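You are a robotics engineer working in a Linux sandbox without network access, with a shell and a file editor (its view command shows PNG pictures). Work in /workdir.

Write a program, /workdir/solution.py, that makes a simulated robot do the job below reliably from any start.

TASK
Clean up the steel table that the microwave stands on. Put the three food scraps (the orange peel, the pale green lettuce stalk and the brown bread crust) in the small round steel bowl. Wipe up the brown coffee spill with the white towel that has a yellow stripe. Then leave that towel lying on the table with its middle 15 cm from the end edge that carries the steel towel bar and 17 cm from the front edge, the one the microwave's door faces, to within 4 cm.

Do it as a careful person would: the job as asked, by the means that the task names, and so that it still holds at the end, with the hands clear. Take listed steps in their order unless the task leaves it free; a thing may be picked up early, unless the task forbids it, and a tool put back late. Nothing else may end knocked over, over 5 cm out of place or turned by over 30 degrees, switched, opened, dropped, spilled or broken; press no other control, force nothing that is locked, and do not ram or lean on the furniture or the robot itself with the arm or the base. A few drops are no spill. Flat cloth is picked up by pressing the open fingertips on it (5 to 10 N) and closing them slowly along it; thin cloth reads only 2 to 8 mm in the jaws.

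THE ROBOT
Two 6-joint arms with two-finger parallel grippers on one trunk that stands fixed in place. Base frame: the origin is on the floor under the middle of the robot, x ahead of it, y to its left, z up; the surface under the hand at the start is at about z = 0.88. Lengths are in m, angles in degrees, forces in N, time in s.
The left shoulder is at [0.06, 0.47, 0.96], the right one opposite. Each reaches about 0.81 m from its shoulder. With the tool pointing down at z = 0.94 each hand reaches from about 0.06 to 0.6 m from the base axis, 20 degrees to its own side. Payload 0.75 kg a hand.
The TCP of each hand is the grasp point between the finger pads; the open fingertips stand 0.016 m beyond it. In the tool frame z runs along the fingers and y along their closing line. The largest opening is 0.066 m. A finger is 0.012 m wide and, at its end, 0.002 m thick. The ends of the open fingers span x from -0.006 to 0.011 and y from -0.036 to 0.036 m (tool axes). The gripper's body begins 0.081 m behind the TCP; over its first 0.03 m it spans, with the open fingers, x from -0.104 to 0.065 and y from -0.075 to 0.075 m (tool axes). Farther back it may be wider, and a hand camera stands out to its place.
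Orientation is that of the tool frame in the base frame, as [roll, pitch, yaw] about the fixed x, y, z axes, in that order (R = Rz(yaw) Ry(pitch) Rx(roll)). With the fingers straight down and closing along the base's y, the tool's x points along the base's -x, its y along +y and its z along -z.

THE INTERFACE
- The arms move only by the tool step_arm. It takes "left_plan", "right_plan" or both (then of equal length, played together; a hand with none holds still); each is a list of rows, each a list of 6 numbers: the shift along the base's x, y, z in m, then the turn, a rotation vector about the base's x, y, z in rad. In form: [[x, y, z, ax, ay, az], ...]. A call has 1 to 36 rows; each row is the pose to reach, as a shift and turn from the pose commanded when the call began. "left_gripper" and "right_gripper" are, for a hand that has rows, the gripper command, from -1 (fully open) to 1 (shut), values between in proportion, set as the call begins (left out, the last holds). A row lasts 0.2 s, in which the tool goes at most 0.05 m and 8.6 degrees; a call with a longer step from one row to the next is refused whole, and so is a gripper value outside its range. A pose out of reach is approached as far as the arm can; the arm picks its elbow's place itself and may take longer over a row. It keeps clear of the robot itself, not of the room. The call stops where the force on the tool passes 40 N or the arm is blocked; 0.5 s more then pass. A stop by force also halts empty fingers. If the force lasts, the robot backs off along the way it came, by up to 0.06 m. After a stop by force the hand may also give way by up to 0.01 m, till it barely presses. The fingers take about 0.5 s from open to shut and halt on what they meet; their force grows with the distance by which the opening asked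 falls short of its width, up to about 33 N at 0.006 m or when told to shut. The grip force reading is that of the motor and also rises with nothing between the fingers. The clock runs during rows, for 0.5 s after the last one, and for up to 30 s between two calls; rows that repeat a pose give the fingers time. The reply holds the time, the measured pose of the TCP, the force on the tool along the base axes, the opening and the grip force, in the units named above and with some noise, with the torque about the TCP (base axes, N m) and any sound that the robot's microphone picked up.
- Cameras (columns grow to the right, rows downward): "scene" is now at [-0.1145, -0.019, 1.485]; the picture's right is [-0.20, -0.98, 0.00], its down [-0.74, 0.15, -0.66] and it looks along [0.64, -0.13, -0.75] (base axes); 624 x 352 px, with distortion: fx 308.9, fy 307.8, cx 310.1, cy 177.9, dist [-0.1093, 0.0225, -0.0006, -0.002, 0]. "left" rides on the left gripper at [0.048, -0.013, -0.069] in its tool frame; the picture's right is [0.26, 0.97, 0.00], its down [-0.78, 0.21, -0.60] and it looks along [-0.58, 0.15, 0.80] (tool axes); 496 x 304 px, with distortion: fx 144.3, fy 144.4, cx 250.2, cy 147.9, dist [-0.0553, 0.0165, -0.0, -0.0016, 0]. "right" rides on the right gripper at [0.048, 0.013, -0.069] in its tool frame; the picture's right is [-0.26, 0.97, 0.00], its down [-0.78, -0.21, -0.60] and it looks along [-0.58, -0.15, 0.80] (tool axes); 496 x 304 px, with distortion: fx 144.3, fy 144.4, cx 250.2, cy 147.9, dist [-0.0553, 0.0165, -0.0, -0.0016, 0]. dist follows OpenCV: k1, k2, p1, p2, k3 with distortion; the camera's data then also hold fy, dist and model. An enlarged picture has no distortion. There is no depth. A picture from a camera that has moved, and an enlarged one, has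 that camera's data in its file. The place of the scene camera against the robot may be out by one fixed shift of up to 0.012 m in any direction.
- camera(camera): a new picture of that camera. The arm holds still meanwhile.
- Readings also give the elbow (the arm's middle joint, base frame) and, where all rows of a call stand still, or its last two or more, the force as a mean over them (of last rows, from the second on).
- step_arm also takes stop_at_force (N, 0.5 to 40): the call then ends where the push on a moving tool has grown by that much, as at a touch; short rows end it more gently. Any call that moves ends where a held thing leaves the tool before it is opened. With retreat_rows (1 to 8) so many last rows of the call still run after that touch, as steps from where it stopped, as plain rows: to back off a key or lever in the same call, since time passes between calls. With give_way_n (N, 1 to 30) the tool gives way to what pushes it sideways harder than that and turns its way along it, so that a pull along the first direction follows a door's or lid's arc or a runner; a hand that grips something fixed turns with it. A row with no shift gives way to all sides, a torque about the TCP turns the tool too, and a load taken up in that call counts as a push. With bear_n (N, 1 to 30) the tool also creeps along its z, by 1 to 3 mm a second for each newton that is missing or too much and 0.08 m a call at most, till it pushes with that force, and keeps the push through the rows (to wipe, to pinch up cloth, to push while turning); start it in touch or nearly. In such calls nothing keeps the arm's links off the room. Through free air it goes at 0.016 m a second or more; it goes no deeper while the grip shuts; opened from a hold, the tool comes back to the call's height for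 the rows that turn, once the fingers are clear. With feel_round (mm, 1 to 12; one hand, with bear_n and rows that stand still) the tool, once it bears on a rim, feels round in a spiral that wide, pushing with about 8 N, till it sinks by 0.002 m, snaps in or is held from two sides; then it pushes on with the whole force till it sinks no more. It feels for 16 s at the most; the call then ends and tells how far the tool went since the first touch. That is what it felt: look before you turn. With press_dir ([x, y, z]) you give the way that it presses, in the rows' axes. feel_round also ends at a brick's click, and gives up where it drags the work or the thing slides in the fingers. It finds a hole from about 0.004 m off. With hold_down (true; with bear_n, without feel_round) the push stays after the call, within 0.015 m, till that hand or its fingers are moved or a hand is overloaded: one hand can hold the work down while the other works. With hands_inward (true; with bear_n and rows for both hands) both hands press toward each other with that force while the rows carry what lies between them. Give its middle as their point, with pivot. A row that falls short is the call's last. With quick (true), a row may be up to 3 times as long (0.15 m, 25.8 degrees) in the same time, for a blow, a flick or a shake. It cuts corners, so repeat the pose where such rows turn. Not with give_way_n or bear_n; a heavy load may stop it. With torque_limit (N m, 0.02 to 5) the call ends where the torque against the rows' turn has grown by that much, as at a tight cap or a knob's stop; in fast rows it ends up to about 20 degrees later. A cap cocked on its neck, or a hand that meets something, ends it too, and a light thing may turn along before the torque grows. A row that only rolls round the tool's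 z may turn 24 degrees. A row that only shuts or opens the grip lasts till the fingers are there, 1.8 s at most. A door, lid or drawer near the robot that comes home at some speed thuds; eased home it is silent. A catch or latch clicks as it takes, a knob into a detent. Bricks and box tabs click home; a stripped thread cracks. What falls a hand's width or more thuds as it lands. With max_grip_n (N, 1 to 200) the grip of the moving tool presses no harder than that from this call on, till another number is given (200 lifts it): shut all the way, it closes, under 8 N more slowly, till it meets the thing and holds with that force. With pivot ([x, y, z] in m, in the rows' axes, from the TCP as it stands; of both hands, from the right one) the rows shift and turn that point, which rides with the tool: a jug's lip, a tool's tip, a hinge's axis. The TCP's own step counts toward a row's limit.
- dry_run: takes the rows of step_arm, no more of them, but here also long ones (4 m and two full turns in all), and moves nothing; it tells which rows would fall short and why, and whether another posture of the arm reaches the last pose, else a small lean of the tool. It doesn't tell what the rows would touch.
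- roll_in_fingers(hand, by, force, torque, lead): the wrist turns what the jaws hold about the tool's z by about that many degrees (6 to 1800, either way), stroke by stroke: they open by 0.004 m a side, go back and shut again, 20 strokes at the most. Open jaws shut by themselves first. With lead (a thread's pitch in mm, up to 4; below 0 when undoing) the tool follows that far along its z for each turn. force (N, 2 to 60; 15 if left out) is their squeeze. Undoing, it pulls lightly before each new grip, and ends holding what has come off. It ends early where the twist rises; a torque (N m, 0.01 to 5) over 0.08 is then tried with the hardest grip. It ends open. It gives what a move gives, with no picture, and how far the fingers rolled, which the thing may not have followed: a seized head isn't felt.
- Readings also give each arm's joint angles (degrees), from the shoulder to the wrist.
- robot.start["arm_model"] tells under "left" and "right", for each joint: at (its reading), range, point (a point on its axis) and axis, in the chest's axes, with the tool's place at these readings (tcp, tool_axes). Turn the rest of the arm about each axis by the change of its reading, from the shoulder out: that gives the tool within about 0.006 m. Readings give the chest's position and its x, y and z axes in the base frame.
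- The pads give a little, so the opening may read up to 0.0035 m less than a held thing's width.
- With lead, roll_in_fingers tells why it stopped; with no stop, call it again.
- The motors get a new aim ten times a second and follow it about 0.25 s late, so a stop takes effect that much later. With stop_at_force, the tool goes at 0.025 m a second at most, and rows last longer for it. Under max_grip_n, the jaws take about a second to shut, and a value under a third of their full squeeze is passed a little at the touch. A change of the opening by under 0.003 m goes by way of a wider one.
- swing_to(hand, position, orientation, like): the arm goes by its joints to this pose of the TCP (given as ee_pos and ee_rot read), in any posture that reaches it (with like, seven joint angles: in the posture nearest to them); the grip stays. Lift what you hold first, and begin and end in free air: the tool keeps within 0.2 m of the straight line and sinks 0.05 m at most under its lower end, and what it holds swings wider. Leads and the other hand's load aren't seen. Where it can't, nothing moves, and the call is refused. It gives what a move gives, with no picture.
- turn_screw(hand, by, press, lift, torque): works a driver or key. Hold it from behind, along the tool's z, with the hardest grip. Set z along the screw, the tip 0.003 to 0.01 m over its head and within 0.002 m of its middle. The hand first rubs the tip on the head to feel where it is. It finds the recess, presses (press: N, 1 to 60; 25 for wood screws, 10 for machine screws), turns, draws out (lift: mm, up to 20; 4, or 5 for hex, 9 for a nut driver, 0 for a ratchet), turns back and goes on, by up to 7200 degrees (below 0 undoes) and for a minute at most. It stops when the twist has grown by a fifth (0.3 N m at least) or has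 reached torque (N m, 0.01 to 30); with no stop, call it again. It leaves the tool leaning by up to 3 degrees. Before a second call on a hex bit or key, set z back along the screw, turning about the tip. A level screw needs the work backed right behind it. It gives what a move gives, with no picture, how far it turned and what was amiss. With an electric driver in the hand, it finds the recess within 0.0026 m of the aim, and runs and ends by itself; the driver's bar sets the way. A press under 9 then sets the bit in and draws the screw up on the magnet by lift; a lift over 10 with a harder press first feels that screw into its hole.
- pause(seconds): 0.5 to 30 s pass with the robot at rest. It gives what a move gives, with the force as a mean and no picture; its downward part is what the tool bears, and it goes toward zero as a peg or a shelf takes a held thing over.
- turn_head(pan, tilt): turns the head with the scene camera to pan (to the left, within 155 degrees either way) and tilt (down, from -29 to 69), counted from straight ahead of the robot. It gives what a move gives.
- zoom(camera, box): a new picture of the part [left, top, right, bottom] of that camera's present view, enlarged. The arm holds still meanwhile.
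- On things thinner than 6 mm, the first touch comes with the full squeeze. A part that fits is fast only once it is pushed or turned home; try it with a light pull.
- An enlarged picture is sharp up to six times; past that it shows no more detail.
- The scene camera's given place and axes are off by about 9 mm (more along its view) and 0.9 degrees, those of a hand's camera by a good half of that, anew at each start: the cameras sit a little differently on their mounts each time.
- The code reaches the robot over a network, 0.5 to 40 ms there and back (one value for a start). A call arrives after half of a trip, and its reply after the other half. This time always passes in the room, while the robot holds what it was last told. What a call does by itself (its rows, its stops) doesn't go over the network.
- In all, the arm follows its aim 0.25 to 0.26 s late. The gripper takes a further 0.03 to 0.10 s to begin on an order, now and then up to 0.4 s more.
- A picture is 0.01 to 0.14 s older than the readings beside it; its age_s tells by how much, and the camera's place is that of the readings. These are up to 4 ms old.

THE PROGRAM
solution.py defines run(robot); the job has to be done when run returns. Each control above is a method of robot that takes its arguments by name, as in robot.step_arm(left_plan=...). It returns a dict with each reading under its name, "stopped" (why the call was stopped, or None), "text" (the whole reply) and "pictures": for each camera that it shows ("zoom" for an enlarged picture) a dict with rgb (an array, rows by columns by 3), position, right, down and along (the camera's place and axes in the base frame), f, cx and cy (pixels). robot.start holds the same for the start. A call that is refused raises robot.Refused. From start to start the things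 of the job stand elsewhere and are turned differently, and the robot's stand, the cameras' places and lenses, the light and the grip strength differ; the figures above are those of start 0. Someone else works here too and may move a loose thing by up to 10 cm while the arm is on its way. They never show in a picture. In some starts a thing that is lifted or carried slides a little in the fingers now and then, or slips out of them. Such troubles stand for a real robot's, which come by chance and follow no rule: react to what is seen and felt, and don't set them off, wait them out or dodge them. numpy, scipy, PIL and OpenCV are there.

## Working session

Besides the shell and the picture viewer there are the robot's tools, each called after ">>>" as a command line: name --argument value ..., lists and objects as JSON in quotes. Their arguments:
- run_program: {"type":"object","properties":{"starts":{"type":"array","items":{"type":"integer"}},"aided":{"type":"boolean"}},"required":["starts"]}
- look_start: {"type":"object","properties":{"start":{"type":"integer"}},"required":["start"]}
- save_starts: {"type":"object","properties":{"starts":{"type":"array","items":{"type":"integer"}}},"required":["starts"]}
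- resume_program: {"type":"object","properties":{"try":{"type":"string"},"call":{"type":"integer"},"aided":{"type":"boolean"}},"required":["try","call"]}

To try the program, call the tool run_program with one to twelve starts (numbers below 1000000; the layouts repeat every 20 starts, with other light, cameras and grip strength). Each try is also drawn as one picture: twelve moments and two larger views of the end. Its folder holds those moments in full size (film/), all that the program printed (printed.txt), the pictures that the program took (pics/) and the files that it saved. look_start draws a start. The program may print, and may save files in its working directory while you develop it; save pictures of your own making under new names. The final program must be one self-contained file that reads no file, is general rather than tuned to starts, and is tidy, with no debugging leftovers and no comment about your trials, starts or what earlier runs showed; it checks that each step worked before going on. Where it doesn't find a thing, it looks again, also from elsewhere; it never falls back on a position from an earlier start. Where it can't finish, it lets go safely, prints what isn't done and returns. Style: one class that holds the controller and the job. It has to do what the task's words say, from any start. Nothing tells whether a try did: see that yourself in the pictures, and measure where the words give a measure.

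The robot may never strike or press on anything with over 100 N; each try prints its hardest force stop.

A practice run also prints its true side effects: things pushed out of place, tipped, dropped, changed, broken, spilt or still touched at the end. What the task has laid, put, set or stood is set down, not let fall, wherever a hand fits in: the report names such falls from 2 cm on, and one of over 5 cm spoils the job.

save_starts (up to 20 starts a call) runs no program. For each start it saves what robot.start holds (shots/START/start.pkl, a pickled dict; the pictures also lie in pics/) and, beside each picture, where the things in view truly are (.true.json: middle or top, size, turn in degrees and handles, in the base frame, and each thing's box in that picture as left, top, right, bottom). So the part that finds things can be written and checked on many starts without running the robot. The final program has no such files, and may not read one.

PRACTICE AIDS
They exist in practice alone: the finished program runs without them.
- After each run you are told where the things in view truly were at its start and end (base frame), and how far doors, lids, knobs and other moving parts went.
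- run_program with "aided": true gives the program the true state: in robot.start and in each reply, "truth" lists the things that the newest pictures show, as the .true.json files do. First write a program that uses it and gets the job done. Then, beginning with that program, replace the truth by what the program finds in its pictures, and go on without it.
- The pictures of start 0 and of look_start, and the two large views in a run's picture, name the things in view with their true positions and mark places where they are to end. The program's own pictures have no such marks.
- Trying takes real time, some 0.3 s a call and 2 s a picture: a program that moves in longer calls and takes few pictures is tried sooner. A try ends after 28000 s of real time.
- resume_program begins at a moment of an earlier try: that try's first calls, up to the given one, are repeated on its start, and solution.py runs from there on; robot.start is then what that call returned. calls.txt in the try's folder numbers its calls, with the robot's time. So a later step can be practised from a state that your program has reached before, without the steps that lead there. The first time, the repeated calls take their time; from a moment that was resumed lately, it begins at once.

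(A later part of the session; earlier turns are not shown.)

```bash
cd /workdir && sed -n 520,1040p solution.py
```

```text
        return np.vstack([finger, finger * [1, -1, 1, 1]])

    @staticmethod
    def body_shape(hand):
        body = BODY.copy()
        body[CAMERA_BALL, 1] = -0.015 if hand == "left" else 0.015
        return body

    @staticmethod
    def box_gap(points, radii, low, high):
        beyond = np.maximum(low - points, points - high)
        gap = np.linalg.norm(np.maximum(beyond, 0), axis=-1) + np.minimum(beyond.max(axis=-1), 0)
        return (gap - radii).min(axis=-1)

    def slab_gap(self, points, radii, thing, height):
        """The gap to a flat rectangular thing on the table."""
        local = (points[..., :2] - thing["xy"]) @ self.unit(thing["turn"] + np.array([0, 90])).T
        half = thing["size"] / 2
        return self.box_gap(self.at_height(local, points[..., 2]), radii,
                            np.r_[-half, 0], np.r_[half, TABLE_Z + height])

    def bowl_gap(self, points, radii):
        """The gap to the bowl's wall, which curves up from a flat bottom."""
        curve = BOWL_HEIGHT - 0.003
        out = np.maximum(np.linalg.norm(points[..., :2] - self.bowl["xy"], axis=-1) - (BOWL_RADIUS - curve), 0)
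        over = points[..., 2] - TABLE_Z - BOWL_HEIGHT
        return (np.where(over < 0, abs(np.hypot(out, over) - curve), np.hypot(out - curve, over)) - radii).min(axis=-1)

    def microwave_gap(self, points, radii, parts):
        local = self.at_height(self.to_table(points) - self.microwave, points[..., 2])
        return np.min([self.box_gap(local, radii, *box) for box in parts], axis=0)

    def furniture_gap(self, points, radii):
        """The gap to the microwave and to whatever stands beyond the table's far end."""
        local = self.at_height(self.to_table(points), points[..., 2])
        return np.minimum(self.microwave_gap(points, radii, MICROWAVE), self.box_gap(local, radii, *BEYOND))

    def gaps(self, hand, poses, opening, target=None):
        """The hand's gaps to the furniture, the controls, the table, the bowl and the low things but the target."""
        body = self.body_shape(hand)
        points, radii = self.balls(poses, np.vstack([body, self.finger_shape(opening)]))
        low = [self.slab_gap(points, radii, scrap, SCRAP_HEIGHT) for scrap in self.scraps if scrap is not target]
        if self.towel is not None and self.towel is not target:
            low.append(self.slab_gap(points, radii, self.towel, 0.008))
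        free = np.ones(poses.shape[:-1])
        return {"furniture": self.furniture_gap(points, radii), "controls": self.microwave_gap(points, radii, CONTROLS),
                "table": (points[..., :len(body), 2] - body[:, 3]).min(axis=-1) - TABLE_Z,
                "bowl": free if self.bowl is None or self.bowl is target else self.bowl_gap(points, radii),
                "low": np.min(low + [free], axis=0)}

    @staticmethod
    def shortfall(value, wanted, scale):
        return (np.maximum(wanted - value, 0) / scale) ** 2

    def risk(self, hand, poses, opening, target=None, bowl_room=0.02):
        """A cost that grows as room and reach run out, and is infinite where they have."""
        gaps, spare = self.gaps(hand, poses, opening, target), self.spare_reach(hand, poses)
        cost = (self.shortfall(gaps["furniture"], self.wanted_room, 0.007) + self.shortfall(gaps["table"], 0.02, 0.008)
                + self.shortfall(gaps["bowl"], bowl_room, 0.005) + self.shortfall(gaps["low"], 0.01, 0.004)
                + self.shortfall(gaps["controls"], 0.032, 0.003) + self.shortfall(spare, self.wanted_reach, 0.011))
        possible = ((spare > 0.008) & (gaps["furniture"] > 0) & (gaps["controls"] > 0.01) & (gaps["table"] > 0.002)
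                    & (gaps["bowl"] > 0))
        return np.where(possible, cost, np.inf)

    # ------------------------------------------------------------------ planning

    @staticmethod
    def combinations(*choices):
        return [values.ravel() for values in np.meshgrid(*choices, indexing="ij")]

    def touching(self, xy, heading, lean):
        """Poses with the fingertips on the table on both sides of xy."""
        sin, cos = np.sin(np.radians(lean)), np.cos(np.radians(lean))
        return np.column_stack([xy - 0.011 * sin[:, None] * self.unit(heading),
                                TABLE_Z + 0.016 * cos + 0.011 * sin, heading, lean])

    def backed_off(self, poses):
        """The poses raised, and drawn back as far as the fingers lean."""
        poses = poses + (HOVER + 0.03) * UP
        poses[..., :2] -= 0.045 * np.sin(np.radians(poses[..., 4:])) * self.unit(poses[..., 3])
        return poses

    def change(self, poses, earlier):
        """A cost for giving up an earlier plan."""
        if earlier is None:
            return 0.0
        return (self.wrap(poses[:, 3] - earlier[3]) / 15) ** 2 + ((poses[:, 4] - earlier[4]) / 10) ** 2

    def plan_grasp(self, hand, scrap, earlier=None):
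        """The best (cost, pose, opening) to take a scrap."""
        side, skew, lean, short = self.combinations([0, 90, 180, 270], np.arange(-40, 41, 5),
                                                    np.arange(0, 53, 4), [-0.008, 0, 0.005, 0.01, 0.015])
        heading = scrap["turn"] + side + skew
        length = np.where(side % 180 == 0, *scrap["size"])
        poses = self.touching(scrap["xy"] - short[:, None] * self.unit(scrap["turn"] + side), heading, lean)
        cost = ((skew / 14) ** 2 + (lean / 35) ** 2 + (short / length * 6) ** 2 + self.change(poses, earlier)
                + (self.wrap(heading - self.azimuth(hand, poses)) / 90) ** 2)
        for failed_hand, pose in self.failed_grasps:
            if failed_hand == hand and np.linalg.norm(pose[:2] - scrap["xy"]) < 0.04:
                cost += 3 * np.exp(-(self.wrap(heading - pose[3]) / 20) ** 2)
        usable = (self.spare_reach(hand, poses) > 0) & (short < 0.3 * length)
        core, best = dict(scrap, size=scrap["size"] - 2 * SCRAP_ROUNDING), (np.inf, None, None)
        for aside, opening in itertools.product((0, 0.005, -0.005), (FULL_OPENING, 0.058, 0.05, 0.043)):
            tried = poses.copy()
            tried[:, :2] += aside * self.unit(heading + 90)
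            slack = self.slab_gap(*self.balls(tried, self.finger_shape(opening)), core, SCRAP_HEIGHT) - SCRAP_ROUNDING
            total = cost + abs(aside) / 0.005 + self.shortfall(slack, 0.014, 0.003)
            hopeful = usable & (slack > 0.004) & (total < best[0])
            if not hopeful.any():
                continue
            tried = tried[hopeful]
            stages = np.array([tried, tried + HOVER * UP, self.backed_off(tried)])
            total = total[hopeful] + self.risk(hand, stages, opening, scrap).max(axis=0)
            if total.min() < best[0]:
                best = (total.min(), self.unwound(hand, tried[total.argmin()]), opening)
        return best

    def load_shape(self, scrap, pose):
        """Balls in tool axes for a scrap gripped at this pose: its middle, then its corners."""
        corners = np.array([[0, 0], [1, 1], [1, -1], [-1, 1], [-1, -1]]) * (scrap["size"] - SCRAP_HEIGHT) / 2
        points = self.at_height(scrap["xy"] + corners @ self.unit(scrap["turn"] + np.array([0, 90])),
                                TABLE_Z + SCRAP_HEIGHT / 2)
        return np.column_stack([(points - pose[:3]) @ self.tool_axes(pose).T, np.full(5, SCRAP_HEIGHT / 2)])

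    def clear_of_rim(self, poses, load):
        """The poses at the height at which they carry a load well over the bowl's rim."""
        points, radii = self.balls(poses, load)
        lowest = (points[..., 2] - radii).min(axis=-1)
        return poses + np.maximum(CARRY_Z - poses[..., 2], TABLE_Z + BOWL_HEIGHT + 0.022 - lowest)[..., None] * UP

    def plan_drop(self, hand, load):
        """The best (cost, pose) to let go of a load low in the bowl, beside what lies there or is still to come."""
        bowl, offsets = self.bowl["xy"], np.arange(-0.025, 0.026, 0.0125)
        outward = self.unit(self.azimuth(hand, bowl) + np.array([0, 90]))
        twist, lean, far, aside = self.combinations(np.arange(-60, 61, 15), [0, 10, 20, 28, 35, 40, 45, 50, 55, 60, 65],
                                                    offsets, offsets)
        poses = np.column_stack([np.zeros((len(lean), 3)), self.azimuth(hand, bowl) + twist, lean])
        poses[:, :2] = bowl + np.column_stack([far, aside]) @ outward - self.balls(poses, load)[0][:, 0, :2]
        wanted = 0.025 if self.delivered < SCRAP_COUNT - 1 else 0.01
        cost = ((np.hypot(far, aside) - wanted) / 0.012) ** 2 + (twist / 60) ** 2 + (lean / 40) ** 2
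        usable = self.spare_reach(hand, self.clear_of_rim(poses, load)) > 0.004
        if not usable.any():
            return np.inf, None
        poses, cost = poses[usable] + np.arange(CARRY_Z, TABLE_Z + 0.02, -0.006)[:, None, None] * UP, cost[usable]
        points, radii = self.balls(poses, load)
        risk = self.risk(hand, poses, 2 * abs(load[:, 1]).max() + SCRAP_HEIGHT + 0.01, bowl_room=0.011)
        risk[self.bowl_gap(points, radii) < 0.001] = np.inf
        for other in self.in_bowl:
            apart = np.linalg.norm(points[..., None, :] - np.r_[bowl, 0] - other, axis=-1).min(axis=(2, 3))
            risk += 15 * (apart < SCRAP_HEIGHT) + self.shortfall(apart, SCRAP_HEIGHT, 0.003)
        height = points[..., 0, 2] - SCRAP_HEIGHT / 2 - TABLE_Z - 0.004
        total = (cost + np.maximum.accumulate(risk) + np.where(height < 0.052, (height / 0.009) ** 2, np.inf)
                 + 10 * self.failed_drops[hand])
        return total.min(), self.unwound(hand, poses[np.unravel_index(total.argmin(), total.shape)])

    def plan_relay(self, giver, taker, target=None):
        """The best (cost, pose) to set a scrap down on the table where the taker can pick it up."""
        spots = self.to_base(self.grid(np.arange(0.06, 0.8, 0.025), np.arange(0.055, 0.3, 0.025)).reshape(-1, 2))
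        headings, leans = np.arange(0, 360, 15), np.arange(0, 49, 8)
        index, heading, lean = self.combinations(np.arange(len(spots)), headings, leans)
        poses = self.touching(spots[index], heading, lean)
        costs = {}
        for hand in (giver, taker):
            cost = np.full(len(poses), np.inf)
            usable = self.spare_reach(hand, poses) > 0
            cost[usable] = self.risk(hand, poses[usable], FULL_OPENING, target, 0.03) + (lean[usable] / 35) ** 2
            costs[hand] = cost.reshape(len(spots), len(headings), len(leans))
        taking = costs[taker].min(axis=2, keepdims=True)
        total = costs[giver] + np.minimum(taking, np.roll(taking, len(headings) // 2, axis=1))
        room = self.shortfall(self.to_table(spots)[:, 1], 0.1, 0.04)
        for thing, height in [(scrap, SCRAP_HEIGHT) for scrap in self.scraps] + [(self.towel, 0.008)]:
            if thing is not None and thing is not target:
                gap = self.slab_gap(self.at_height(spots, TABLE_Z)[:, None], 0.035, thing, height)
                room += self.shortfall(gap, 0.02, 0.005)
        if self.spill is not None:
            gap = np.linalg.norm(self.to_table(spots)[:, None] - self.spill, axis=-1).min(axis=1)
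            room += self.shortfall(gap, 0.08, 0.01)
        total += room[:, None, None]
        return total.min(), self.unwound(giver, poses[total.argmin()])

    def plan_rim_hold(self, hand, shift):
        """The best (cost, pose) to hold the bowl by its rim and slide it this far over free table."""
        way = np.linspace(0, 1, 5)[:, None] * np.r_[shift, 0, 0, 0]
        places = self.at_height(self.bowl["xy"] + way[1:, :2], TABLE_Z)
        gaps = [self.slab_gap(places, 0.8 * BOWL_RADIUS, thing, SCRAP_HEIGHT)
                for thing in (self.towel, *self.scraps) if thing is not None]
        if min(gaps + [self.furniture_gap(places, BOWL_RADIUS + 0.02)]) < 0 or not self.on_table(places[-1], 0.06):
            return np.inf, None
        spoke, side, lean = self.combinations(np.arange(0, 360, 15), [90, -90], [0, 10, 20, 30])
        rim = self.at_height(self.bowl["xy"] + BOWL_RADIUS * self.unit(spoke), TABLE_Z + BOWL_HEIGHT)
        poses = np.column_stack([rim, spoke + side, lean])
        cost = (self.risk(hand, poses + way[:, None], RIM_OPENING, self.bowl).max(axis=0) + (lean / 20) ** 2
                + (self.wrap(poses[:, 3] - self.azimuth(hand, poses)) / 60) ** 2)
        return cost.min(), self.unwound(hand, poses[cost.argmin()])

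    def plan_room(self):
        """The hand and the shift of the bowl that give room to grasp, where all scraps left are hemmed in by it."""
        bowl = self.bowl

        def difficulty(shift):
            self.bowl = {"xy": bowl["xy"] + shift}
            cost = min(self.plan_grasp(hand, scrap)[0] for hand in HANDS for scrap in self.scraps)
            self.bowl = bowl
            return cost

        least, best = difficulty(0) - 8, None
        for far, turn in itertools.product((0.04, 0.08, 0.12), range(0, 360, 30)) if least > 8 else ():
            shift = far * self.unit(turn)
            cost, hand = min((self.plan_rim_hold(hand, shift)[0], hand) for hand in HANDS)
            cost += far / 0.06 + self.shortfall(self.to_table(bowl["xy"] + shift), 0.1, 0.015).sum()
            cost += difficulty(shift) if cost < least else 0
            if cost < least:
                least, best = cost, (hand, shift)
        return best

    def plan_pinch(self, path):
        """The hand and the pose that can pinch the towel squarely at its middle and slide it along a path of (u, v)."""
        places, options = np.vstack([self.towel["xy"], self.to_base(path)]), []
        shift = PINCHES[self.failed_pinches % len(PINCHES)][2:]
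        for hand, side, skew, lean in itertools.product(HANDS, range(0, 360, 90), (0, -10, 10), range(0, 33, 4)):
            heading = self.towel["turn"] + side + skew
            poses = self.touching(places + shift @ self.unit(heading + np.array([0, 90])),
                                  *np.outer([heading, lean], np.ones(len(places)))) + TOWEL_HEIGHT * UP
            twist = self.wrap(heading - self.azimuth(hand, poses[0]))
            cost = (self.risk(hand, poses, FULL_OPENING, self.towel).max() + ((lean - 16) / 16) ** 2
                    + (twist / 40) ** 2 + (skew / 7) ** 2)
            options.append((cost, hand, self.unwound(hand, poses[0])))
        cost, hand, pose = min(options, key=lambda option: option[0])
        if np.isinf(cost):
            raise Trouble("no hand can slide the towel there")
        return hand, pose

    def plan_look(self, hand, spot):
        """A pose well clear of the furniture from which the hand's camera looks down on a spot, if there is one."""
        back, aside, lean = self.combinations([0.04, 0.1, 0.16], [0, 0.04, 0.08], [0, 15, 30])
        heading = np.full(len(lean), self.azimuth(hand, spot))
        places = spot - back[:, None] * self.unit(heading) - aside[:, None] * self.axes[1]
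        poses = np.column_stack([self.at_height(places, SEARCH_Z), heading, lean])
        cost = (self.risk(hand, poses, FULL_OPENING) + (back + aside) / 0.05 + lean / 20
< truncated 30 characters >ll(self.gaps(hand, poses, FULL_OPENING)["furniture"], 0.075, 0.015))
        return poses[cost.argmin()] if cost.min() < 12 else None

    def plan_route(self, hand, start, goal, target=None):
        """Waypoints to the goal: straight, or round a corner where that leaves more room."""
        share, back, rise, lean = self.combinations([0.5, 0.1, 0.9], [0, 0.03, 0.07, 0.13], [0, 0.03, 0.08], [0, 1, 2])
        corners = start + share[:, None] * (goal - start) + rise[:, None] * UP
        corners[:, :2] -= back[:, None] * self.axes[1]
        corners[:, 4] = np.choose(lean, [corners[:, 4], start[4], goal[4]])
        steps = np.linspace(0, 1, 16)[:, None, None]
        ways = np.concatenate([start + steps * (corners - start), corners + steps * (goal - corners)])
        gaps, spare = self.gaps(hand, ways, self.opening[hand], target), self.spare_reach(hand, ways)
        wanted = {"furniture": 0.04, "controls": 0.05, "table": 0.02, "bowl": 0.02, "low": 0.02}
        cost = back / 0.05 + rise / 0.03 + 0.2 * (lean > 0) + 0.1 * (share != 0.5)
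        if self.load[hand] is not None:
            gaps["bowl"] = np.minimum(gaps["bowl"], self.bowl_gap(*self.balls(ways, self.load[hand])))
            cost += 20 * (~self.on_table(ways, 0.04)).mean(axis=0)
            cost += self.shortfall(gaps["bowl"].min(axis=0), 0.02, 0.006)
        cost += sum(self.shortfall(gaps[name], wanted[name], 0.004).mean(axis=0) for name in wanted)
        cost += self.shortfall(np.maximum(spare, -0.01), 0.035, 0.005).mean(axis=0)
        for name in ("furniture", "controls", "bowl"):
            cost[gaps[name].min(axis=0) < np.minimum(0.004, gaps[name][[0, -1]].min(axis=0) - 0.004)] = np.inf
        if np.isinf(cost.min()):
            raise Trouble("there is no free way for the hand")
        return [corners[cost.argmin()], goal]

    # ------------------------------------------------------------------ moving

    def reading(self, hand, name):
        return np.array(self.readings[f"{hand}_{name}"])

    def rotation(self, hand):
        return Rotation.from_euler("xyz", self.reading(hand, "ee_rot"), degrees=True)

    def misreading(self, hand, poses):
        """The shift and turn from where the tool is read to where it is."""
        return self.offsets[hand] @ self.jacobian(hand, poses)

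    def pose(self, hand):
        error = np.zeros(6)
        for _ in range(3):
            _, across, fingers = (Rotation.from_rotvec(error[3:]) * self.rotation(hand)).as_matrix().T
            heading = self.bearing(across) - 90
            lean = np.degrees(np.arctan2(fingers[:2] @ self.unit(heading), -fingers[2]))
            pose = np.r_[self.reading(hand, "ee_pos") + error[:3], heading, lean]
            error = self.misreading(hand, pose)
        return self.unwound(hand, pose)

    def play(self, hand, rows, **options):
        """Run rows in as many calls as it takes, and tell why they were stopped, if they were."""
        places, turns = rows[:, :3], Rotation.from_rotvec(rows[:, 3:])
        place, turn = np.zeros(3), Rotation.identity()
        for first in range(0, len(rows), 36):
            part = slice(first, first + 36)
            plan = np.column_stack([places[part] - place, (turns[part] * turn.inv()).as_rotvec()])
            try:
                self.readings = self.robot.step_arm(**{f"{hand}_plan": plan.tolist()}, **options)
            except self.robot.Refused as refusal:
                raise Trouble(f"a move was refused ({refusal})") from refusal
            if self.readings["stopped"] or "bear_n" in options:
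                self.lead[hand], self.trend[hand] = np.zeros(2), np.zeros(2)
            if self.readings["stopped"]:
                return self.readings["stopped"]
            place, turn = places[part][-1], turns[part][-1]
        return None

    @staticmethod
    def in_steps(corners, stride):
        """Points along a line of corners, at most a stride and 6 degrees apart."""
        points = [corners[0]]
        for start, end in zip(corners, corners[1:]):
            count = max(np.linalg.norm((end - start)[:3]) / stride, np.linalg.norm((end - start)[3:]) / 6, 1)
            points.extend(np.linspace(start, end, int(np.ceil(count)) + 1)[1:])
        return np.array(points)

    def leads(self, hand, poses):
        """Shifts and turns by which the aim runs ahead of the poses, for sag and friction in shoulder and elbow."""
        upper, fore = (np.arctan2(limb[:, 2], np.linalg.norm(limb[:, :2], axis=1))
                       for limb in self.limbs(hand, poses)[:2])
        reaches = np.linalg.norm(poses[1:, :2] - self.shoulder[hand][:2], axis=1)
        angles = [self.lead[hand]]
        for move, reach in zip(np.degrees(np.diff([upper, fore - upper])).T, reaches):
            self.trend[hand] = np.clip(self.trend[hand] + move / 0.7, -1, 1)
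            wanted = SAG * (reach - SAG_FROM) + FRICTION_LAG * reach * self.trend[hand]
            limit = 0.6 if len(angles) > 1 else 2.2
            angles.append(angles[-1] + np.clip(wanted - angles[-1], -limit, limit))
        self.lead[hand] = angles[-1]
        leads = (np.radians(angles)[..., None] * self.jacobian(hand, poses)[:, 1:3]).sum(axis=1)
        return np.vstack([leads[1], leads[1:]]) - leads[0]

    def rows_for(self, hand, poses, led):
        aims = (self.leads(hand, poses) if led else 0) - self.misreading(hand, poses)
        frames = Rotation.from_matrix(self.tool_axes(poses).transpose(0, 2, 1))
        turns = Rotation.from_rotvec(aims[:, 3:]) * frames * self.rotation(hand).inv()
        rows = np.hstack([poses[:, :3] + aims[:, :3] - self.reading(hand, "ee_pos"), turns.as_rotvec()])
        return np.vstack([rows[0] / 2, rows]) if np.linalg.norm(rows[0, 3:]) > 0.08 else rows

    def follow(self, hand, waypoints, stride=0.035, led=True, **options):
        """Move along waypoints, and go on more slowly where only the joints' friction has stopped the arm."""
        self.parked[hand] = False
        for slowdown in (1, 2, 2, 3, 3):
            poses = self.in_steps([self.pose(hand), *waypoints], stride / slowdown)
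            stopped = self.play(hand, self.rows_for(hand, poses, led), **options)
            if not stopped:
                return
            self.check_stop(hand, stopped)
            waypoints = poses[np.linalg.norm((poses - self.pose(hand))[:, :3], axis=1).argmin() + 1:]
            if not len(waypoints):
                return
        raise Trouble(f"the {hand} hand is stopped again and again")

    def check_stop(self, hand, stopped):
        """Give up a stopped move, unless the load has only shifted, or a stretched arm's friction read as a push."""
        if "left the tool" in stopped:
            if self.load[hand] is not None and self.holds(hand):
                return
            raise Trouble(f"what the {hand} hand held slipped out")
        if self.microwave is not None:
            spare, gaps = self.spare_reach(hand, self.pose(hand)), self.gaps(hand, self.pose(hand), self.opening[hand])
            if spare < 0.09:
                self.wanted_reach = min(self.wanted_reach + 0.005, 0.07)
                room = min(gaps["furniture"] - 0.015, gaps["controls"] - 0.015, gaps["table"], gaps["bowl"])
                if "force" in stopped and room > 0:
                    return
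            if gaps["furniture"] < self.wanted_room:
                self.wanted_room += 0.01
        raise Trouble(f"the {hand} hand was stopped ({stopped})")

    def shift(self, hand, by):
        """Move without turning."""
        self.follow(hand, [self.pose(hand) + np.r_[by, 0, 0]], 0.015)

    def settle(self, hand, goal, tolerance):
        """Make up for what the soft joints fall short by; the height matters least."""
        for _ in range(4):
            error = (goal - self.pose(hand))[:3]
            if np.linalg.norm(error * [1, 1, 0.5]) < tolerance:
                return
            self.shift(hand, error * min(0.85, 0.03 / np.linalg.norm(error)))
        if np.linalg.norm((goal - self.pose(hand))[:3]) > 0.02:
            raise Trouble(f"the {hand} hand does not get to its place")

    def rest_pose(self, hand, azimuth):
        """Drawn in close to the shoulder and high, where the arm can swing freely."""
        return np.r_[self.shoulder[hand][:2] + PARK_RADIUS * self.unit(azimuth), PARK_Z, azimuth, 0]

    def swing(self, hand, start, end):
        return [self.rest_pose(hand, azimuth) for azimuth in np.linspace(start, end, int(abs(end - start) / 17) + 2)]

    def travel(self, hand, goal, target=None, tolerance=0.008):
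        """Go to a pose over the table by a free way."""
        start, way = self.pose(hand), []
        if self.parked[hand]:
            way = self.swing(hand, self.azimuth(hand, start), self.azimuth(hand, goal))
            start = way[-1]
        self.follow(hand, way + self.plan_route(hand, start, goal, target), 0.035 if self.load[hand] is None else 0.025)
        self.settle(hand, goal, tolerance)

    def park(self, hand):
        """Draw the arm in and swing it outward, out of the scene camera's view."""
        if self.parked[hand]:
            return
        here = self.pose(hand)
        way = self.swing(hand, self.azimuth(hand, here), 70 if hand == "left" else -70)
        if self.microwave is not None and here[2] < PARK_Z - 0.08:
            way = self.plan_route(hand, here, way[0]) + way[1:]
        self.follow(hand, way)
        self.parked[hand] = True

    def set_opening(self, hand, opening, rows=2, **options):
        self.opening[hand] = opening = float(np.clip(opening, 0, FULL_OPENING))
        options[f"{hand}_gripper"] = 1 - 2 * opening / FULL_OPENING
        return self.play(hand, np.zeros((rows, 6)), **options)

    def sink(self, hand, pose):
        """Creep down to a pose, or until something bears the hand; tell the height that is left."""
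        idle = 0
        for _ in range(25):
            error = (pose - self.pose(hand))[:3]
            if -error[2] < 0.002 or idle >= 9:
                break
            rows = np.zeros((int(np.clip(-error[2] / 0.003, 3, 5)), 6))
            if -error[2] > 0.017 and not idle:
                rows[:, :2] = np.clip(0.7 * error[:2], -0.003, 0.003)
            stopped = self.play(hand, rows, bear_n=3, press_dir=DOWN)
            if stopped:
                self.check_stop(hand, stopped)
            elif (pose - self.pose(hand))[2] - error[2] < 0.0012:
                idle += len(rows)
            else:
                idle = 0
        return self.pose(hand)[2] - pose[2]

    def rise(self, hand, height):
        """Go straight up by about this much."""
        goal = self.pose(hand)[2] + height
        for _ in range(3):
            short = goal - self.pose(hand)[2]
            if short < 0.006:
                return
            self.shift(hand, [0, 0, short + 0.003])

    # ------------------------------------------------------------------ looking

    def picture(self, camera, box=None):
        """A picture or an enlargement with the camera's true place, as far as that is known."""
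        if box is None:
            pic = self.robot.camera(camera=camera)["pictures"][camera]
        else:
            pic = self.robot.zoom(camera=camera, box=box)["pictures"]["zoom"]
        if camera == "scene":
            return self.corrected(pic, self.head_error, pic["position"])
        if box is None:
            self.calibrate(camera, pic, self.pose(camera))
        pic = dict(pic, position=pic["position"] + self.rotation(camera).apply(self.mounts[camera][1]))
        return self.corrected(pic, self.misreading(camera, self.pose(camera)), self.reading(camera, "ee_pos"))

    def calibrate(self, hand, pic, pose):
        """Work out the camera's seat and the joints' offsets from all that the hand's camera has shown so far."""
        self.sight_fingers(hand, pic)
        self.edges[hand].append((self.find_edges(pic, hand), self.jacobian(hand, pose)[:, 3:]))
        if sum(len(edges) for edges, _ in self.edges[hand]) > 20:
            self.offsets[hand] = self.fit_angles(self.edges[hand], OFFSET_SPREAD)

    def enlargement(self, camera, view, places):
        """An enlargement, exposed for itself, of the part of a camera's view that shows these places."""
        corners = self.project(view, self.at_height(places, TABLE_Z))
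        size = np.array(view["rgb"].shape[1::-1])
        low = np.clip(corners.min(axis=0), 0, size - 40)
        high = np.clip(corners.max(axis=0), low + 30, size)
        return self.picture(camera, [int(value) for value in (*low, *high)])

    def zoom(self, us, vs):
        return self.enlargement("scene", self.view, self.to_base(self.grid(us, vs).reshape(-1, 2)))

    def turn_head(self, pan, tilt):
        self.head_error[3:] = 0
        self.readings = self.robot.turn_head(pan=float(np.clip(pan, -150, 150)), tilt=float(np.clip(tilt, 0, 68)))
        self.view = self.picture("scene")

    def face_table(self):
        toward = self.at_height(self.to_base([0.35, 0.27]), TABLE_Z) - self.view["position"]
        self.turn_head(self.bearing(toward), np.degrees(np.arctan2(-toward[2], np.linalg.norm(toward[:2]))))

    def level_head(self):
        """Take out the head camera's tilt."""
        self.head_error[3:5] = self.fit_angles([(self.find_edges(self.view), np.eye(3))], np.radians([1, 1, 1.5]))[:2]
        self.view = self.corrected(self.view, self.head_error, self.view["position"])
        self.find_table(self.view)

    def locate_table(self):
        pan, tilt = self.readings["head pan, tilt"]
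        for turn, dip in [(0, tilt)] + list(itertools.product((0, 35, -35, 80, -80), (38, 25))):
            self.turn_head(pan + turn, dip)
            if not self.find_table(self.view):
                continue
            self.face_table()
            if self.find_table(self.view):
                self.level_head()
                close = self.zoom((-0.08, 0.84), (-0.03, 0.45))
                self.refine_table(close)
                self.microwave = self.find_microwave(self.view, close)
                if self.microwave is not None:
                    return
        raise Trouble("the table with the microwave was not found")

    def get_ready(self):
        """Move the arms out of the way, find the table, and calibrate the arms by its edges."""
        first_poses = {hand: self.pose(hand) for hand in HANDS}
        for hand in HANDS:
            self.insist(self.park, hand)
        self.locate_table()
        for hand in HANDS:
            self.calibrate(hand, self.robot.start["pictures"][hand], first_poses[hand])
            self.picture(hand)

    def realign(self, correction):
        """Shift all that the head has seen, so that it agrees with a hand's camera."""
        self.head_error[:2] += correction
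        self.corner = self.corner + correction
        self.view = dict(self.view, position=self.view["position"] + np.r_[correction, 0])
        for thing in (self.bowl, self.towel, *self.scraps):
```

```bash
cd /workdir && sed -n 1040,1543p solution.py
```

```text
        for thing in (self.bowl, self.towel, *self.scraps):
            if thing is not None:
                thing["xy"] = thing["xy"] + correction

    def switch_to(self, hand):
        """Line the head's view up as this hand's camera last did, and tell by how much things moved."""
        correction = self.lined_up.get(hand, np.zeros(2)) - self.head_error[:2]
        self.realign(correction)
        return correction

    def loose_scraps(self, pic):
        """Scraps that the picture shows outside the bowl, leaving out the towel's stripe and glare on its cloth."""
        scraps = self.find_scraps(pic, self.bowl is not None and self.bowl_mask(pic, self.bowl["xy"]))
        if self.towel is None:
            return scraps
        stripe = {"xy": self.towel["xy"] - STRIPE_TO_MIDDLE * self.towel["inward"], "turn": self.towel["turn"],
                  "size": np.array([TOWEL_SIZE[0], 0.016])}
        return [scrap for scrap in scraps if self.slab_gap(self.at_height([scrap["xy"]], TABLE_Z), 0,
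                                                           self.towel if scrap["whitish"] else stripe, 0.01) > 0.008]

    def notice(self, pics):
        """Add the things that these pictures show, the closest view first, to those that are known."""
        for pic in pics:
            self.towel = self.towel or self.find_towel(pic)
            if self.spill is None:
                self.spill = self.find_spill(pic)
        if self.bowl is None:
            place, score = self.find_bowl(pics[-1], self.to_base([0.42, 0.25]), 0.48)
            self.bowl = {"xy": place} if score > 0.4 else None
        sightings, self.scraps = self.scraps + [scrap for pic in pics for scrap in self.loose_scraps(pic)], []
        for scrap in sorted(sightings, key=lambda scrap: 0 if scrap["whole"] else 1 / scrap["size"].prod()):
            if all(np.linalg.norm(scrap["xy"] - other["xy"]) > 0.028 for other in self.scraps):
                self.scraps.append(scrap)

    def look_from(self, hand, pose):
        self.switch_to(hand)
        self.travel(hand, pose, tolerance=0.015)
        self.notice([self.picture(hand)])

    def survey(self, enough):
        """With the arms out of the way, find the things anew; where that is not enough, look from elsewhere."""
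        for hand in HANDS:
            self.insist(self.park, hand)
        self.bowl, self.towel, self.scraps = None, None, []
        self.notice([self.zoom((-0.02, 0.44), (-0.02, 0.4)), self.zoom((0.34, 0.8), (-0.02, 0.36)),
                     self.zoom((-0.08, 0.84), (-0.03, 0.45))])
        if not enough():
            self.notice([self.picture("scene")])
        for hand in HANDS:
            for spot in self.to_base([[0.15, 0.3], [0.15, 0.1], [0.3, 0.15], [0.45, 0.17], [0.6, 0.17], [0.75, 0.17]]):
                pose = None if enough() else self.plan_look(hand, spot)
                if pose is not None:
                    self.attempt(self.look_from, hand, pose)
            self.insist(self.park, hand)
        return enough()

    def doubts(self, thing):
        """How often a thing has been missed at this very place."""
        return sum(np.linalg.norm(self.to_table(thing["xy"]) - place) < 0.008 for place in self.disputed)

    def dispute(self, thing, name):
        """Take a thing to have been moved, unless the head has seen it there again and again."""
        if self.doubts(thing) < 2:
            self.disputed.append(self.to_table(thing["xy"]))
            raise Trouble(f"{name} is no longer where it was")

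    def check_scrap(self, hand, scrap):
        """Look at a scrap with the hand's camera and line the head's view of things up with it."""
        view = self.picture(hand)
        close = self.enlargement(hand, view, scrap["xy"] + 0.06 * self.unit(np.arange(0, 360, 30)))
        seen = self.loose_scraps(close) + self.loose_scraps(view)
        corners = scrap["xy"] + self.grid([-0.012, 0.012], [-0.012, 0.012])
        if self.sample(view, np.uint8(self.bowl_mask(view, self.bowl["xy"])), corners, TABLE_Z + SCRAP_HEIGHT)[0].any():
            return

        def believable(miss):
            shared = any(np.linalg.norm(known["xy"] + miss - other["xy"]) < 0.01
                         for known in self.scraps if known is not scrap for other in seen)
            return np.linalg.norm(miss) < (0.05 if shared or self.doubts(scrap) else 0.016 if scrap["whole"] else 0.025)

        matches = [other for other in seen if believable(other["xy"] - scrap["xy"])]
        if not matches:
            self.dispute(scrap, "a scrap")
            return
        match = min(matches, key=lambda other: np.linalg.norm(other["xy"] - scrap["xy"]) + 0.02 * (not other["whole"])
                    + 0.03 * abs(np.log(other["size"].prod() / scrap["size"].prod())))
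        share = match["size"].prod() / scrap["size"].prod()
        if share > (1.6 if scrap["whole"] else 1.25):
            scrap.update(match)
            return
        self.realign(match["xy"] - scrap["xy"])
        self.lined_up[hand] = self.head_error[:2].copy()
        if match["whole"] and share > 0.7:
            square = scrap["size"][0] < 1.25 * scrap["size"][1]
            scrap["turn"] += self.wrap(match["turn"] - scrap["turn"], 90 if square else 180)

    def check_bowl(self):
        """Look past the hand whether the bowl still stands where it stood."""
        u, v = self.to_table(self.bowl["xy"])
        pic = self.zoom((u - 0.13, u + 0.13), (v - 0.11, v + 0.18))
        if self.find_bowl(pic, self.bowl["xy"], 0.005)[1] < 0.18:
            self.dispute(self.bowl, "the bowl")

    def check_towel(self, hand):
        """Look whether the hand's camera shows the towel where the head saw it."""
        view = self.picture(hand)
        close = self.enlargement(hand, view, self.towel["xy"] + 0.14 * self.unit(np.arange(0, 360, 30)))
        seen = self.find_towel(close) or self.find_towel(view)
        if seen is None or np.linalg.norm(seen["xy"] - self.towel["xy"]) > 0.04:
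            self.dispute(self.towel, "the towel")

    def tints(self):
        """A grid of (u, v) around the spill, how brown the table looks there, and where it lies bare."""
        low, high = self.spill.min(axis=0) - 0.07, self.spill.max(axis=0) + [0.07, 0.12]
        cells = self.grid(*[np.arange(first, last, 0.003) for first, last in zip(low, high)])
        pic, places = self.zoom(*zip(low, high)), self.to_base(cells)
        red, _, blue = cv2.split(self.smoothed(pic, 2) + 10)
        tint, bare = self.sample(pic, np.log(red / blue), places, TABLE_Z)
        points = self.at_height(places, TABLE_Z)[..., None, :]
        bare &= self.on_table(places, 0.015) & (self.furniture_gap(points, 0) > 0.04)
        for thing in (self.towel, *self.scraps):
            bare &= self.slab_gap(points, 0, thing, SCRAP_HEIGHT) > 0.018
        return cells, tint, bare

    def clean_tints(self):
        """How the table around the spill would look if it were clean."""
        cells, tint, bare = self.tints()
        spill = cv2.fillConvexPoly(np.zeros(tint.shape, np.uint8), np.int32((self.spill - cells[0, 0]) / 0.003), 1)
        bare &= cv2.dilate(spill, np.ones((9, 9))) == 0
        total, weight = (cv2.GaussianBlur(np.float32(values), (0, 0), 8) for values in (tint * bare, bare))
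        return np.where(bare, tint, total / (weight + 1e-9))

    def find_stain(self, clean):
        """The (u, v) of all that looks browner than the clean table, if it is more than a few drops."""
        cells, tint, bare = self.tints()
        excess = tint - clean
        stains = self.blobs(self.opened(bare & (excess - np.percentile(excess[bare], 35) > 0.06)), 25)
        return cells[np.any(stains, axis=0)] if stains else None

    # ------------------------------------------------------------------ the scraps

    def choose_scrap(self):
        """The scrap that is safest to take next, the hand for it, and whether that hand can get it into the bowl."""
        options = []
        for scrap, (hand, other) in itertools.product(self.scraps, (HANDS, HANDS[::-1])):
            self.switch_to(hand)
            cost, pose, _ = self.plan_grasp(hand, scrap)
            if np.isinf(cost):
                continue
            load = self.load_shape(scrap, pose)
            direct = self.plan_drop(hand, load)[0]
            options.append((cost + direct, scrap, hand, True))
            if direct > 12:
                detour = 10 + self.plan_relay(hand, other, scrap)[0]
                self.switch_to(other)
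                options.append((cost + detour + self.plan_drop(other, load)[0], scrap, hand, False))
        cost, *choice = min(options, key=lambda option: option[0], default=(np.inf,))
        if np.isinf(cost):
            raise Trouble("no hand can get a scrap to the bowl")
        return choice

    def holds(self, hand):
        """Tell whether a scrap is between the fingers; a grip that has gone slack is shut anew first."""
        if self.reading(hand, "grip_force") < 5:
            self.set_opening(hand, 0, rows=6, max_grip_n=LIGHT_GRIP)
        self.opening[hand] = float(self.reading(hand, "grip_width"))
        return self.opening[hand] > THINNEST_HOLD

    def grip(self, hand, width):
        """Close lightly on a scrap of this width, easing off the table where that holds the fingers back."""
        reach = np.linalg.norm(self.pose(hand)[:2] - self.shoulder[hand][:2])
        for allowed in (4, -2):
            push = np.clip(self.reading(hand, "contact_force")[2] - allowed, 0, 15)
            self.play(hand, np.array([[0, 0, push * YIELD * reach ** 2, 0, 0, 0]]))
            self.set_opening(hand, 0, rows=6, max_grip_n=LIGHT_GRIP)
            if self.reading(hand, "grip_width") < width + 0.003:
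                break
        if not self.holds(hand):
            raise Trouble("the fingers closed on nothing")

    def grasp_for(self, hand, scrap, earlier=None):
        _, pose, opening = self.plan_grasp(hand, scrap, earlier)
        if pose is None:
            raise Trouble("the scrap is out of reach")
        return pose, opening

    def line_up(self, hand, scrap):
        """Look at a scrap from well clear of things, if the hand is new to the job or the head sees too little."""
        self.switch_to(hand)
        self.set_opening(hand, FULL_OPENING)
        lookout = None if hand in self.lined_up and scrap["whole"] else self.plan_look(hand, scrap["xy"])
        if lookout is not None:
            self.travel(hand, lookout, tolerance=0.015)
            self.check_scrap(hand, scrap)

    def pick_up(self, hand, scrap):
        """Line up on a scrap by the hand's camera, feel for the table, grip lightly and lift."""
        self.line_up(hand, scrap)
        pose, opening = self.grasp_for(hand, scrap)
        for _ in range(3):
            earlier = pose
            self.travel(hand, self.backed_off(pose), scrap)
            self.check_scrap(hand, scrap)
            pose, opening = self.grasp_for(hand, scrap, earlier)
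            if np.linalg.norm(pose[:2] - earlier[:2]) < 0.02 and np.abs(pose[3:] - earlier[3:]).max() < 15:
                break
        self.failed_grasps.append((hand, pose))
        if opening != self.opening[hand]:
            self.set_opening(hand, opening)
        self.follow(hand, [pose + HOVER * UP], 0.012)
        self.settle(hand, pose + HOVER * UP, 0.007)
        before = scrap["xy"]
        self.check_scrap(hand, scrap)
        pose[:2] += scrap["xy"] - before
        self.settle(hand, pose + HOVER * UP, 0.006)
        if self.sink(hand, pose) > 0.009:
            raise Trouble("the fingers touched something above the table")
        touch_height = self.pose(hand)[2]
        self.grip(hand, scrap["size"][int(abs(self.wrap(pose[3] - scrap["turn"], 180)) < 45)])
        self.load[hand] = self.load_shape(scrap, pose + (self.pose(hand)[2] - touch_height) * UP)
        self.scraps = [other for other in self.scraps if other is not scrap]
        self.rise(hand, 0.022)
        self.follow(hand, [self.backed_off(pose)], 0.015)
        self.check_hold(hand)
        self.failed_grasps.pop()

    def check_hold(self, hand):
        if not self.holds(hand):
            raise Trouble("the scrap slipped out of the fingers")

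    def let_go(self, hand, room):
        self.set_opening(hand, self.reading(hand, "grip_width") + room, rows=3)
        self.load[hand] = None

    def set_down(self, hand, pose):
        """Lay the scrap in the hand on the table."""
        self.travel(hand, self.backed_off(pose))
        self.follow(hand, [pose + HOVER * UP], 0.015)
        self.check_hold(hand)
        self.sink(hand, pose)
        self.let_go(hand, 0.02)
        self.rise(hand, 0.025)
        self.follow(hand, [self.backed_off(pose)], 0.02)

    def over_rim(self, pose, shape):
        """How high the lower half of a load is over the bowl's rim."""
        heights = self.balls(pose, shape)[0][:, 2]
        return (heights[0] + heights.min()) / 2 - TABLE_Z - BOWL_HEIGHT

    def put_in_bowl(self, hand):
        """Carry the scrap in the hand over the bowl and let it down where there is room below the rim."""
        shape = self.load[hand]
        for allowance in (-0.005, -0.001, 0.002, 0.004, 0.005):
            cost, pose = self.plan_drop(hand, shape)
            if np.isinf(cost):
                break
            above = self.clear_of_rim(pose, shape)
            self.travel(hand, above + np.r_[-0.05 * self.unit(pose[3]), 0.005, 0, 0], tolerance=0.01)
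            self.check_hold(hand)
            self.check_bowl()
            self.follow(hand, [above], 0.015)
            self.settle(hand, above, 0.007)
            self.check_hold(hand)
            self.sink(hand, pose - max(self.over_rim(pose, shape) - allowance + 0.004, 0.005) * UP)
            self.check_hold(hand)
            points = self.balls(self.pose(hand), shape)[0] - np.r_[self.bowl["xy"], 0]
            inside = self.over_rim(self.pose(hand), shape) < allowance
            if inside:
                self.let_go(hand, 0.012)
                self.delivered += 1
            self.in_bowl.append(points - [0, 0, 0.003 if inside else SCRAP_HEIGHT])
            self.rise(hand, above[2] + 0.012 - self.pose(hand)[2])
            if inside:
                return
        self.failed_drops[hand] += 1
        raise Trouble(f"the {hand} hand found no room for the scrap in the bowl")

    def carry(self, hand, scrap, direct):
        """Take a scrap to the bowl, or to where the other hand can reach it."""
        self.pick_up(hand, scrap)
        if direct:
            self.put_in_bowl(hand)
        else:
            self.set_down(hand, self.plan_relay(hand, HANDS[hand == "left"])[1])

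    def slide_bowl(self, hand, shift):
        """Take the bowl by its rim and slide it this far."""
        self.switch_to(hand)
        if self.scraps:
            self.line_up(hand, self.scraps[0])
        cost, pose = self.plan_rim_hold(hand, shift)
        if np.isinf(cost):
            raise Trouble("there is no room to slide the bowl")
        self.set_opening(hand, RIM_OPENING)
        self.travel(hand, pose + 0.05 * UP, tolerance=0.007)
        self.check_bowl()
        if self.bowl_home is None:
            self.bowl_home = self.to_table(self.bowl["xy"])
        if self.sink(hand, pose) > 0.008:
            raise Trouble("the fingers touched something above the rim")
        self.set_opening(hand, 0, rows=6, max_grip_n=LIGHT_GRIP)
        goal = self.pose(hand) + np.r_[shift, 0.003, 0, 0]
        try:
            self.follow(hand, [goal], 0.01)
            self.settle(hand, goal, 0.008)
        finally:
            self.bowl["xy"] = self.bowl["xy"] + shift
            self.set_opening(hand, RIM_OPENING, rows=4)
            self.rise(hand, 0.05)

    def clear_scraps(self):
        for _ in range(24):
            if not self.survey(lambda: self.bowl and (self.scraps or self.delivered >= SCRAP_COUNT)):
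                raise Trouble("the bowl or a scrap was not found")
            if not self.scraps:
                return
            room = self.plan_room()
            if room is not None:
                self.attempt(self.slide_bowl, *room)
            else:
                scrap, hand, direct = self.choose_scrap()
                self.attempt(self.carry, hand, scrap, direct)
        raise Trouble("a scrap is still on the table")

    def return_bowl(self):
        """Slide the bowl back if it had to make room."""
        if self.bowl_home is None:
            return
        for tolerance in (0.015, 0.02, 0.025, 0.03, 0.035):
            if not self.survey(lambda: self.bowl):
                raise Trouble("the bowl was not found")
            shift = self.to_base(self.bowl_home) - self.bowl["xy"]
            if np.linalg.norm(shift) < tolerance:
                return
            self.attempt(self.slide_bowl, min(HANDS, key=lambda hand: self.plan_rim_hold(hand, shift)[0]), shift)
        raise Trouble("the bowl could not be slid back")

    # ------------------------------------------------------------------ the towel

    def touch_towel(self, hand, pose):
        """Look at the towel from above, then set the open fingertips on its middle."""
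        self.set_opening(hand, FULL_OPENING, max_grip_n=200)
        over_stripe = -0.045 * self.towel["inward"] - 0.04 * self.unit(pose[3])
        self.travel(hand, pose + np.r_[over_stripe, 0.09, 0, 0], self.towel, 0.012)
        self.check_towel(hand)
        self.follow(hand, [pose + HOVER * UP], 0.02)
        self.settle(hand, pose + HOVER * UP, 0.008)
        self.sink(hand, pose)

    def pinch_towel(self, hand):
        """Press the fingertips on the towel and close them slowly along it."""
        push, roll = PINCHES[self.failed_pinches % len(PINCHES)][:2]
        if roll:
            self.play(hand, np.r_[0, 0, 0, np.radians(roll) * self.unit(self.pose(hand)[3]), 0][None])
        self.failed_pinches += 1
        self.set_opening(hand, FULL_OPENING, rows=10, bear_n=push, press_dir=DOWN)
        for opening in (0.05, 0.033, 0.016, 0, 0):
            self.set_opening(hand, opening, rows=3, bear_n=push, press_dir=DOWN)
        self.check_pinch(hand)
        self.failed_pinches -= 1

    def check_pinch(self, hand):
        if not 0.0015 < self.reading(hand, "grip_width") < 0.025:
            raise Trouble("the towel is not between the fingers")

    def towel_stays(self, hand):
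        """Raise the hand a little, and tell whether a camera shows that the towel does not come along."""
        u, v = self.to_table(self.pose(hand))

        def stripes():
            pics = self.zoom((u - 0.16, u + 0.16), (v - 0.15, v + 0.25)), self.picture(hand)
            return [self.find_stripe(pic) for pic in pics]

        before = stripes()
        self.rise(hand, 0.05)
        return any(low and high and np.linalg.norm(low[1] - high[1]) < 0.008 for low, high in zip(before, stripes()))

    def release_towel(self, hand):
        """Open the fingers where they rest, which spreads the fold out again, and shake off what clings to them."""
        self.set_opening(hand, FULL_OPENING, rows=5)
        self.rise(hand, TABLE_Z + 0.08 - self.pose(hand)[2])
        for _ in range(3):
            self.set_opening(hand, 0, rows=3)
            self.set_opening(hand, FULL_OPENING, rows=3)
            if self.towel_stays(hand):
                return
            self.shift(hand, [0, 0, TABLE_Z + 0.09 - self.pose(hand)[2]])

    def slide_towel(self, hand, pose, path):
        """Pinch the towel, slide its middle along a path of (u, v) under light pressure, and let go."""
        pose = pose + np.r_[self.switch_to(hand), 0, 0, 0]
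        square = pose[3] - self.wrap(self.towel["turn"] - self.bearing(self.axes[1]), 90)
        self.touch_towel(hand, pose)
        try:
            self.pinch_towel(hand)
            offset = self.pose(hand)[:2] - self.towel["xy"]
            for places in np.array_split(self.to_base(path) + offset, max(len(path) // 2, 1)):
                height = self.pose(hand)[2]
                self.follow(hand, [np.r_[xy, height, square, pose[4]] for xy in places], 0.016, led=False,
                            bear_n=5, press_dir=DOWN)
                self.check_pinch(hand)
        finally:
            self.release_towel(hand)

    def wipe_path(self, stain):
        """Strokes to and fro over a stain, ending where the towel leaves the spill's place in view."""
        low, high = stain.min(axis=0), stain.max(axis=0)
        spread = max((high[0] - low[0]) / 2 - 0.02, 0.01)
        lanes = np.maximum((low[0] + high[0]) / 2 + spread * np.array([0, 1, -1, 0.5, -0.5, 1, -1, 0]), 0.09)
        near, far = max(low[1] - 0.045, 0.11), high[1] + 0.035
        aside = self.spill[:, 1].min() - 0.115
        if aside < 0.08:
            aside = self.spill[:, 1].max() + 0.115
        return np.array([[u, v] for u in lanes for v in (near, far)] + [[lanes[-1], near], [lanes[-1], aside]])

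    def find_towel_again(self):
        if not self.survey(lambda: self.towel and self.spill is not None):
            raise Trouble("the towel or the spill was not found")

    def wipe_spill(self):
        self.find_towel_again()
        clean, stain = self.clean_tints(), self.spill
        for _ in range(8):
            path = self.wipe_path(stain)
            wiped = self.attempt(self.slide_towel, *self.plan_pinch(path), path)
            self.find_towel_again()
            if wiped:
                stain = self.find_stain(clean)
            if stain is None:
                return
        raise Trouble("coffee is still on the table")

    def lay_towel(self):
        for tolerance in (0.012, 0.022, 0.025, 0.028, 0.031, 0.034):
            if not self.survey(lambda: self.towel):
                raise Trouble("the towel was not found")
            if np.linalg.norm(self.to_table(self.towel["xy"]) - TOWEL_GOAL) < tolerance:
                return
            self.attempt(self.slide_towel, *self.plan_pinch([TOWEL_GOAL]), [TOWEL_GOAL])
        raise Trouble("the towel is not in its place")

    # ------------------------------------------------------------------ the job

    def attempt(self, action, hand, *details):
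        """Tell whether an action of a hand worked; if not, leave that hand empty and off the table."""
        try:
            action(hand, *details)
        except Trouble as trouble:
            print(f"Looking again, because {trouble}.")
            self.insist(self.free_hand, hand)
            return False
        return True

    def insist(self, action, hand):
        """Do something that the job cannot go on without; if it is stopped, try again from higher up."""
        for _ in range(2):
            try:
                return action(hand)
            except Trouble as trouble:
                print(f"Trying again, because {trouble}.")
                self.play(hand, np.array([[0, 0, 0.012, 0, 0, 0], [0, 0, 0.024, 0, 0, 0]]))
        return action(hand)

    def free_hand(self, hand):
        """Set down the scrap that the hand still holds, open it and lift it off the table."""
        if self.load[hand] is not None and self.holds(hand):
            here = self.pose(hand)
            low = here[2] < TABLE_Z + 0.025 and np.linalg.norm(here[:2] - self.bowl["xy"]) > BOWL_RADIUS
            self.rise(hand, 0.02 if low else self.clear_of_rim(here, self.load[hand])[2] - here[2])
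            self.set_down(hand, self.plan_relay(hand, hand)[1])
        if self.load[hand] is None and self.opening[hand] <= THINNEST_HOLD:
            self.set_opening(hand, FULL_OPENING, rows=5)
        self.load[hand] = None
        self.rise(hand, TABLE_Z + 0.045 - self.pose(hand)[2])

    def withdraw(self):
        for hand in HANDS:
            try:
                self.insist(self.free_hand, hand)
                self.insist(self.park, hand)
            except Trouble as trouble:
                print(f"The {hand} hand is not clear, because {trouble}.")

    def run(self):
        steps = {"putting the scraps in the bowl": self.clear_scraps, "leaving the bowl in its place": self.return_bowl,
                 "wiping up the spill": self.wipe_spill, "laying the towel in its place": self.lay_towel}
        try:
            self.get_ready()
        except Trouble as trouble:
            print(f"Not done: {', '.join(steps)}, because {trouble}.")
            return
        for name, step in steps.items():
            try:
                if any(load is not None for load in self.load.values()):
                    raise Trouble("a hand still holds a scrap")
                step()
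                print(f"Done: {name}.")
            except Trouble as trouble:
                print(f"Not done: {name}, because {trouble}.")
            self.withdraw()


def run(robot):
    TableCleaner(robot).run()
```

>>> run_program --starts '[900]'

```text
start 900: the program ran to its end; ended at 410 s after 252 calls; force stops 0; side effects: none; picture: runs/046_start900/film.png
truly, at the start (base frame, m): orange peel middle [0.47, -0.028, 0.887], turned 31.0 degrees; soup bowl middle [0.718, 0.151, 0.906], turned 8.0 degrees; lettuce stalk middle [0.639, -0.181, 0.888], turned -2.0 degrees; bread crust middle [0.602, -0.088, 0.889], turned -134.0 degrees; yellow-striped bar towel middle [0.425, -0.208, 0.884], its own corners [[0.415, -0.094, 0.881], [0.409, -0.098, 0.883], [0.414, -0.102, 0.884], [0.42, -0.104, 0.885]], 26% lying open; microwave time dial middle [0.76, -0.178, 1.037], turned to 0.0 degrees (shut 0.0, open 330.0)
truly, at the end (base frame, m): orange peel middle [0.701, 0.161, 0.896], turned 64.0 degrees; soup bowl middle [0.713, 0.155, 0.906], turned 13.0 degrees; lettuce stalk middle [0.692, 0.174, 0.919], turned 138.0 degrees; bread crust middle [0.726, 0.142, 0.907], turned -38.0 degrees; yellow-striped bar towel middle [0.483, -0.218, 0.884], its own corners [[0.476, -0.103, 0.881], [0.47, -0.108, 0.882], [0.473, -0.11, 0.884], [0.492, -0.12, 0.886]], 28% lying open
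truly, parts that move: microwave time dial turns from 0 (shut) to 330 (open) degrees: 0 at the start, 0 to 0 on the way, 0 at the end; microwave start button slides from 0 (shut) to 2 (open) mm: -0 at the start, -0 to -0 on the way, -0 at the end; microwave stop button slides from 0 (shut) to 2 (open) mm: -0 at the start, -0 to -0 on the way, -0 at the end; microwave door turns from 0 (shut) to 100 (open) degrees: 0 at the start, 0 to 0 on the way, 0 at the end; microwave turntable turns from 0 (shut) to 90 (open) degrees: 0 at the start, 0 to 0 on the way, 0 at the end
Done: putting the scraps in the bowl.
Done: leaving the bowl in its place.
Done: wiping up the spill.
Done: laying the towel in its place.
```

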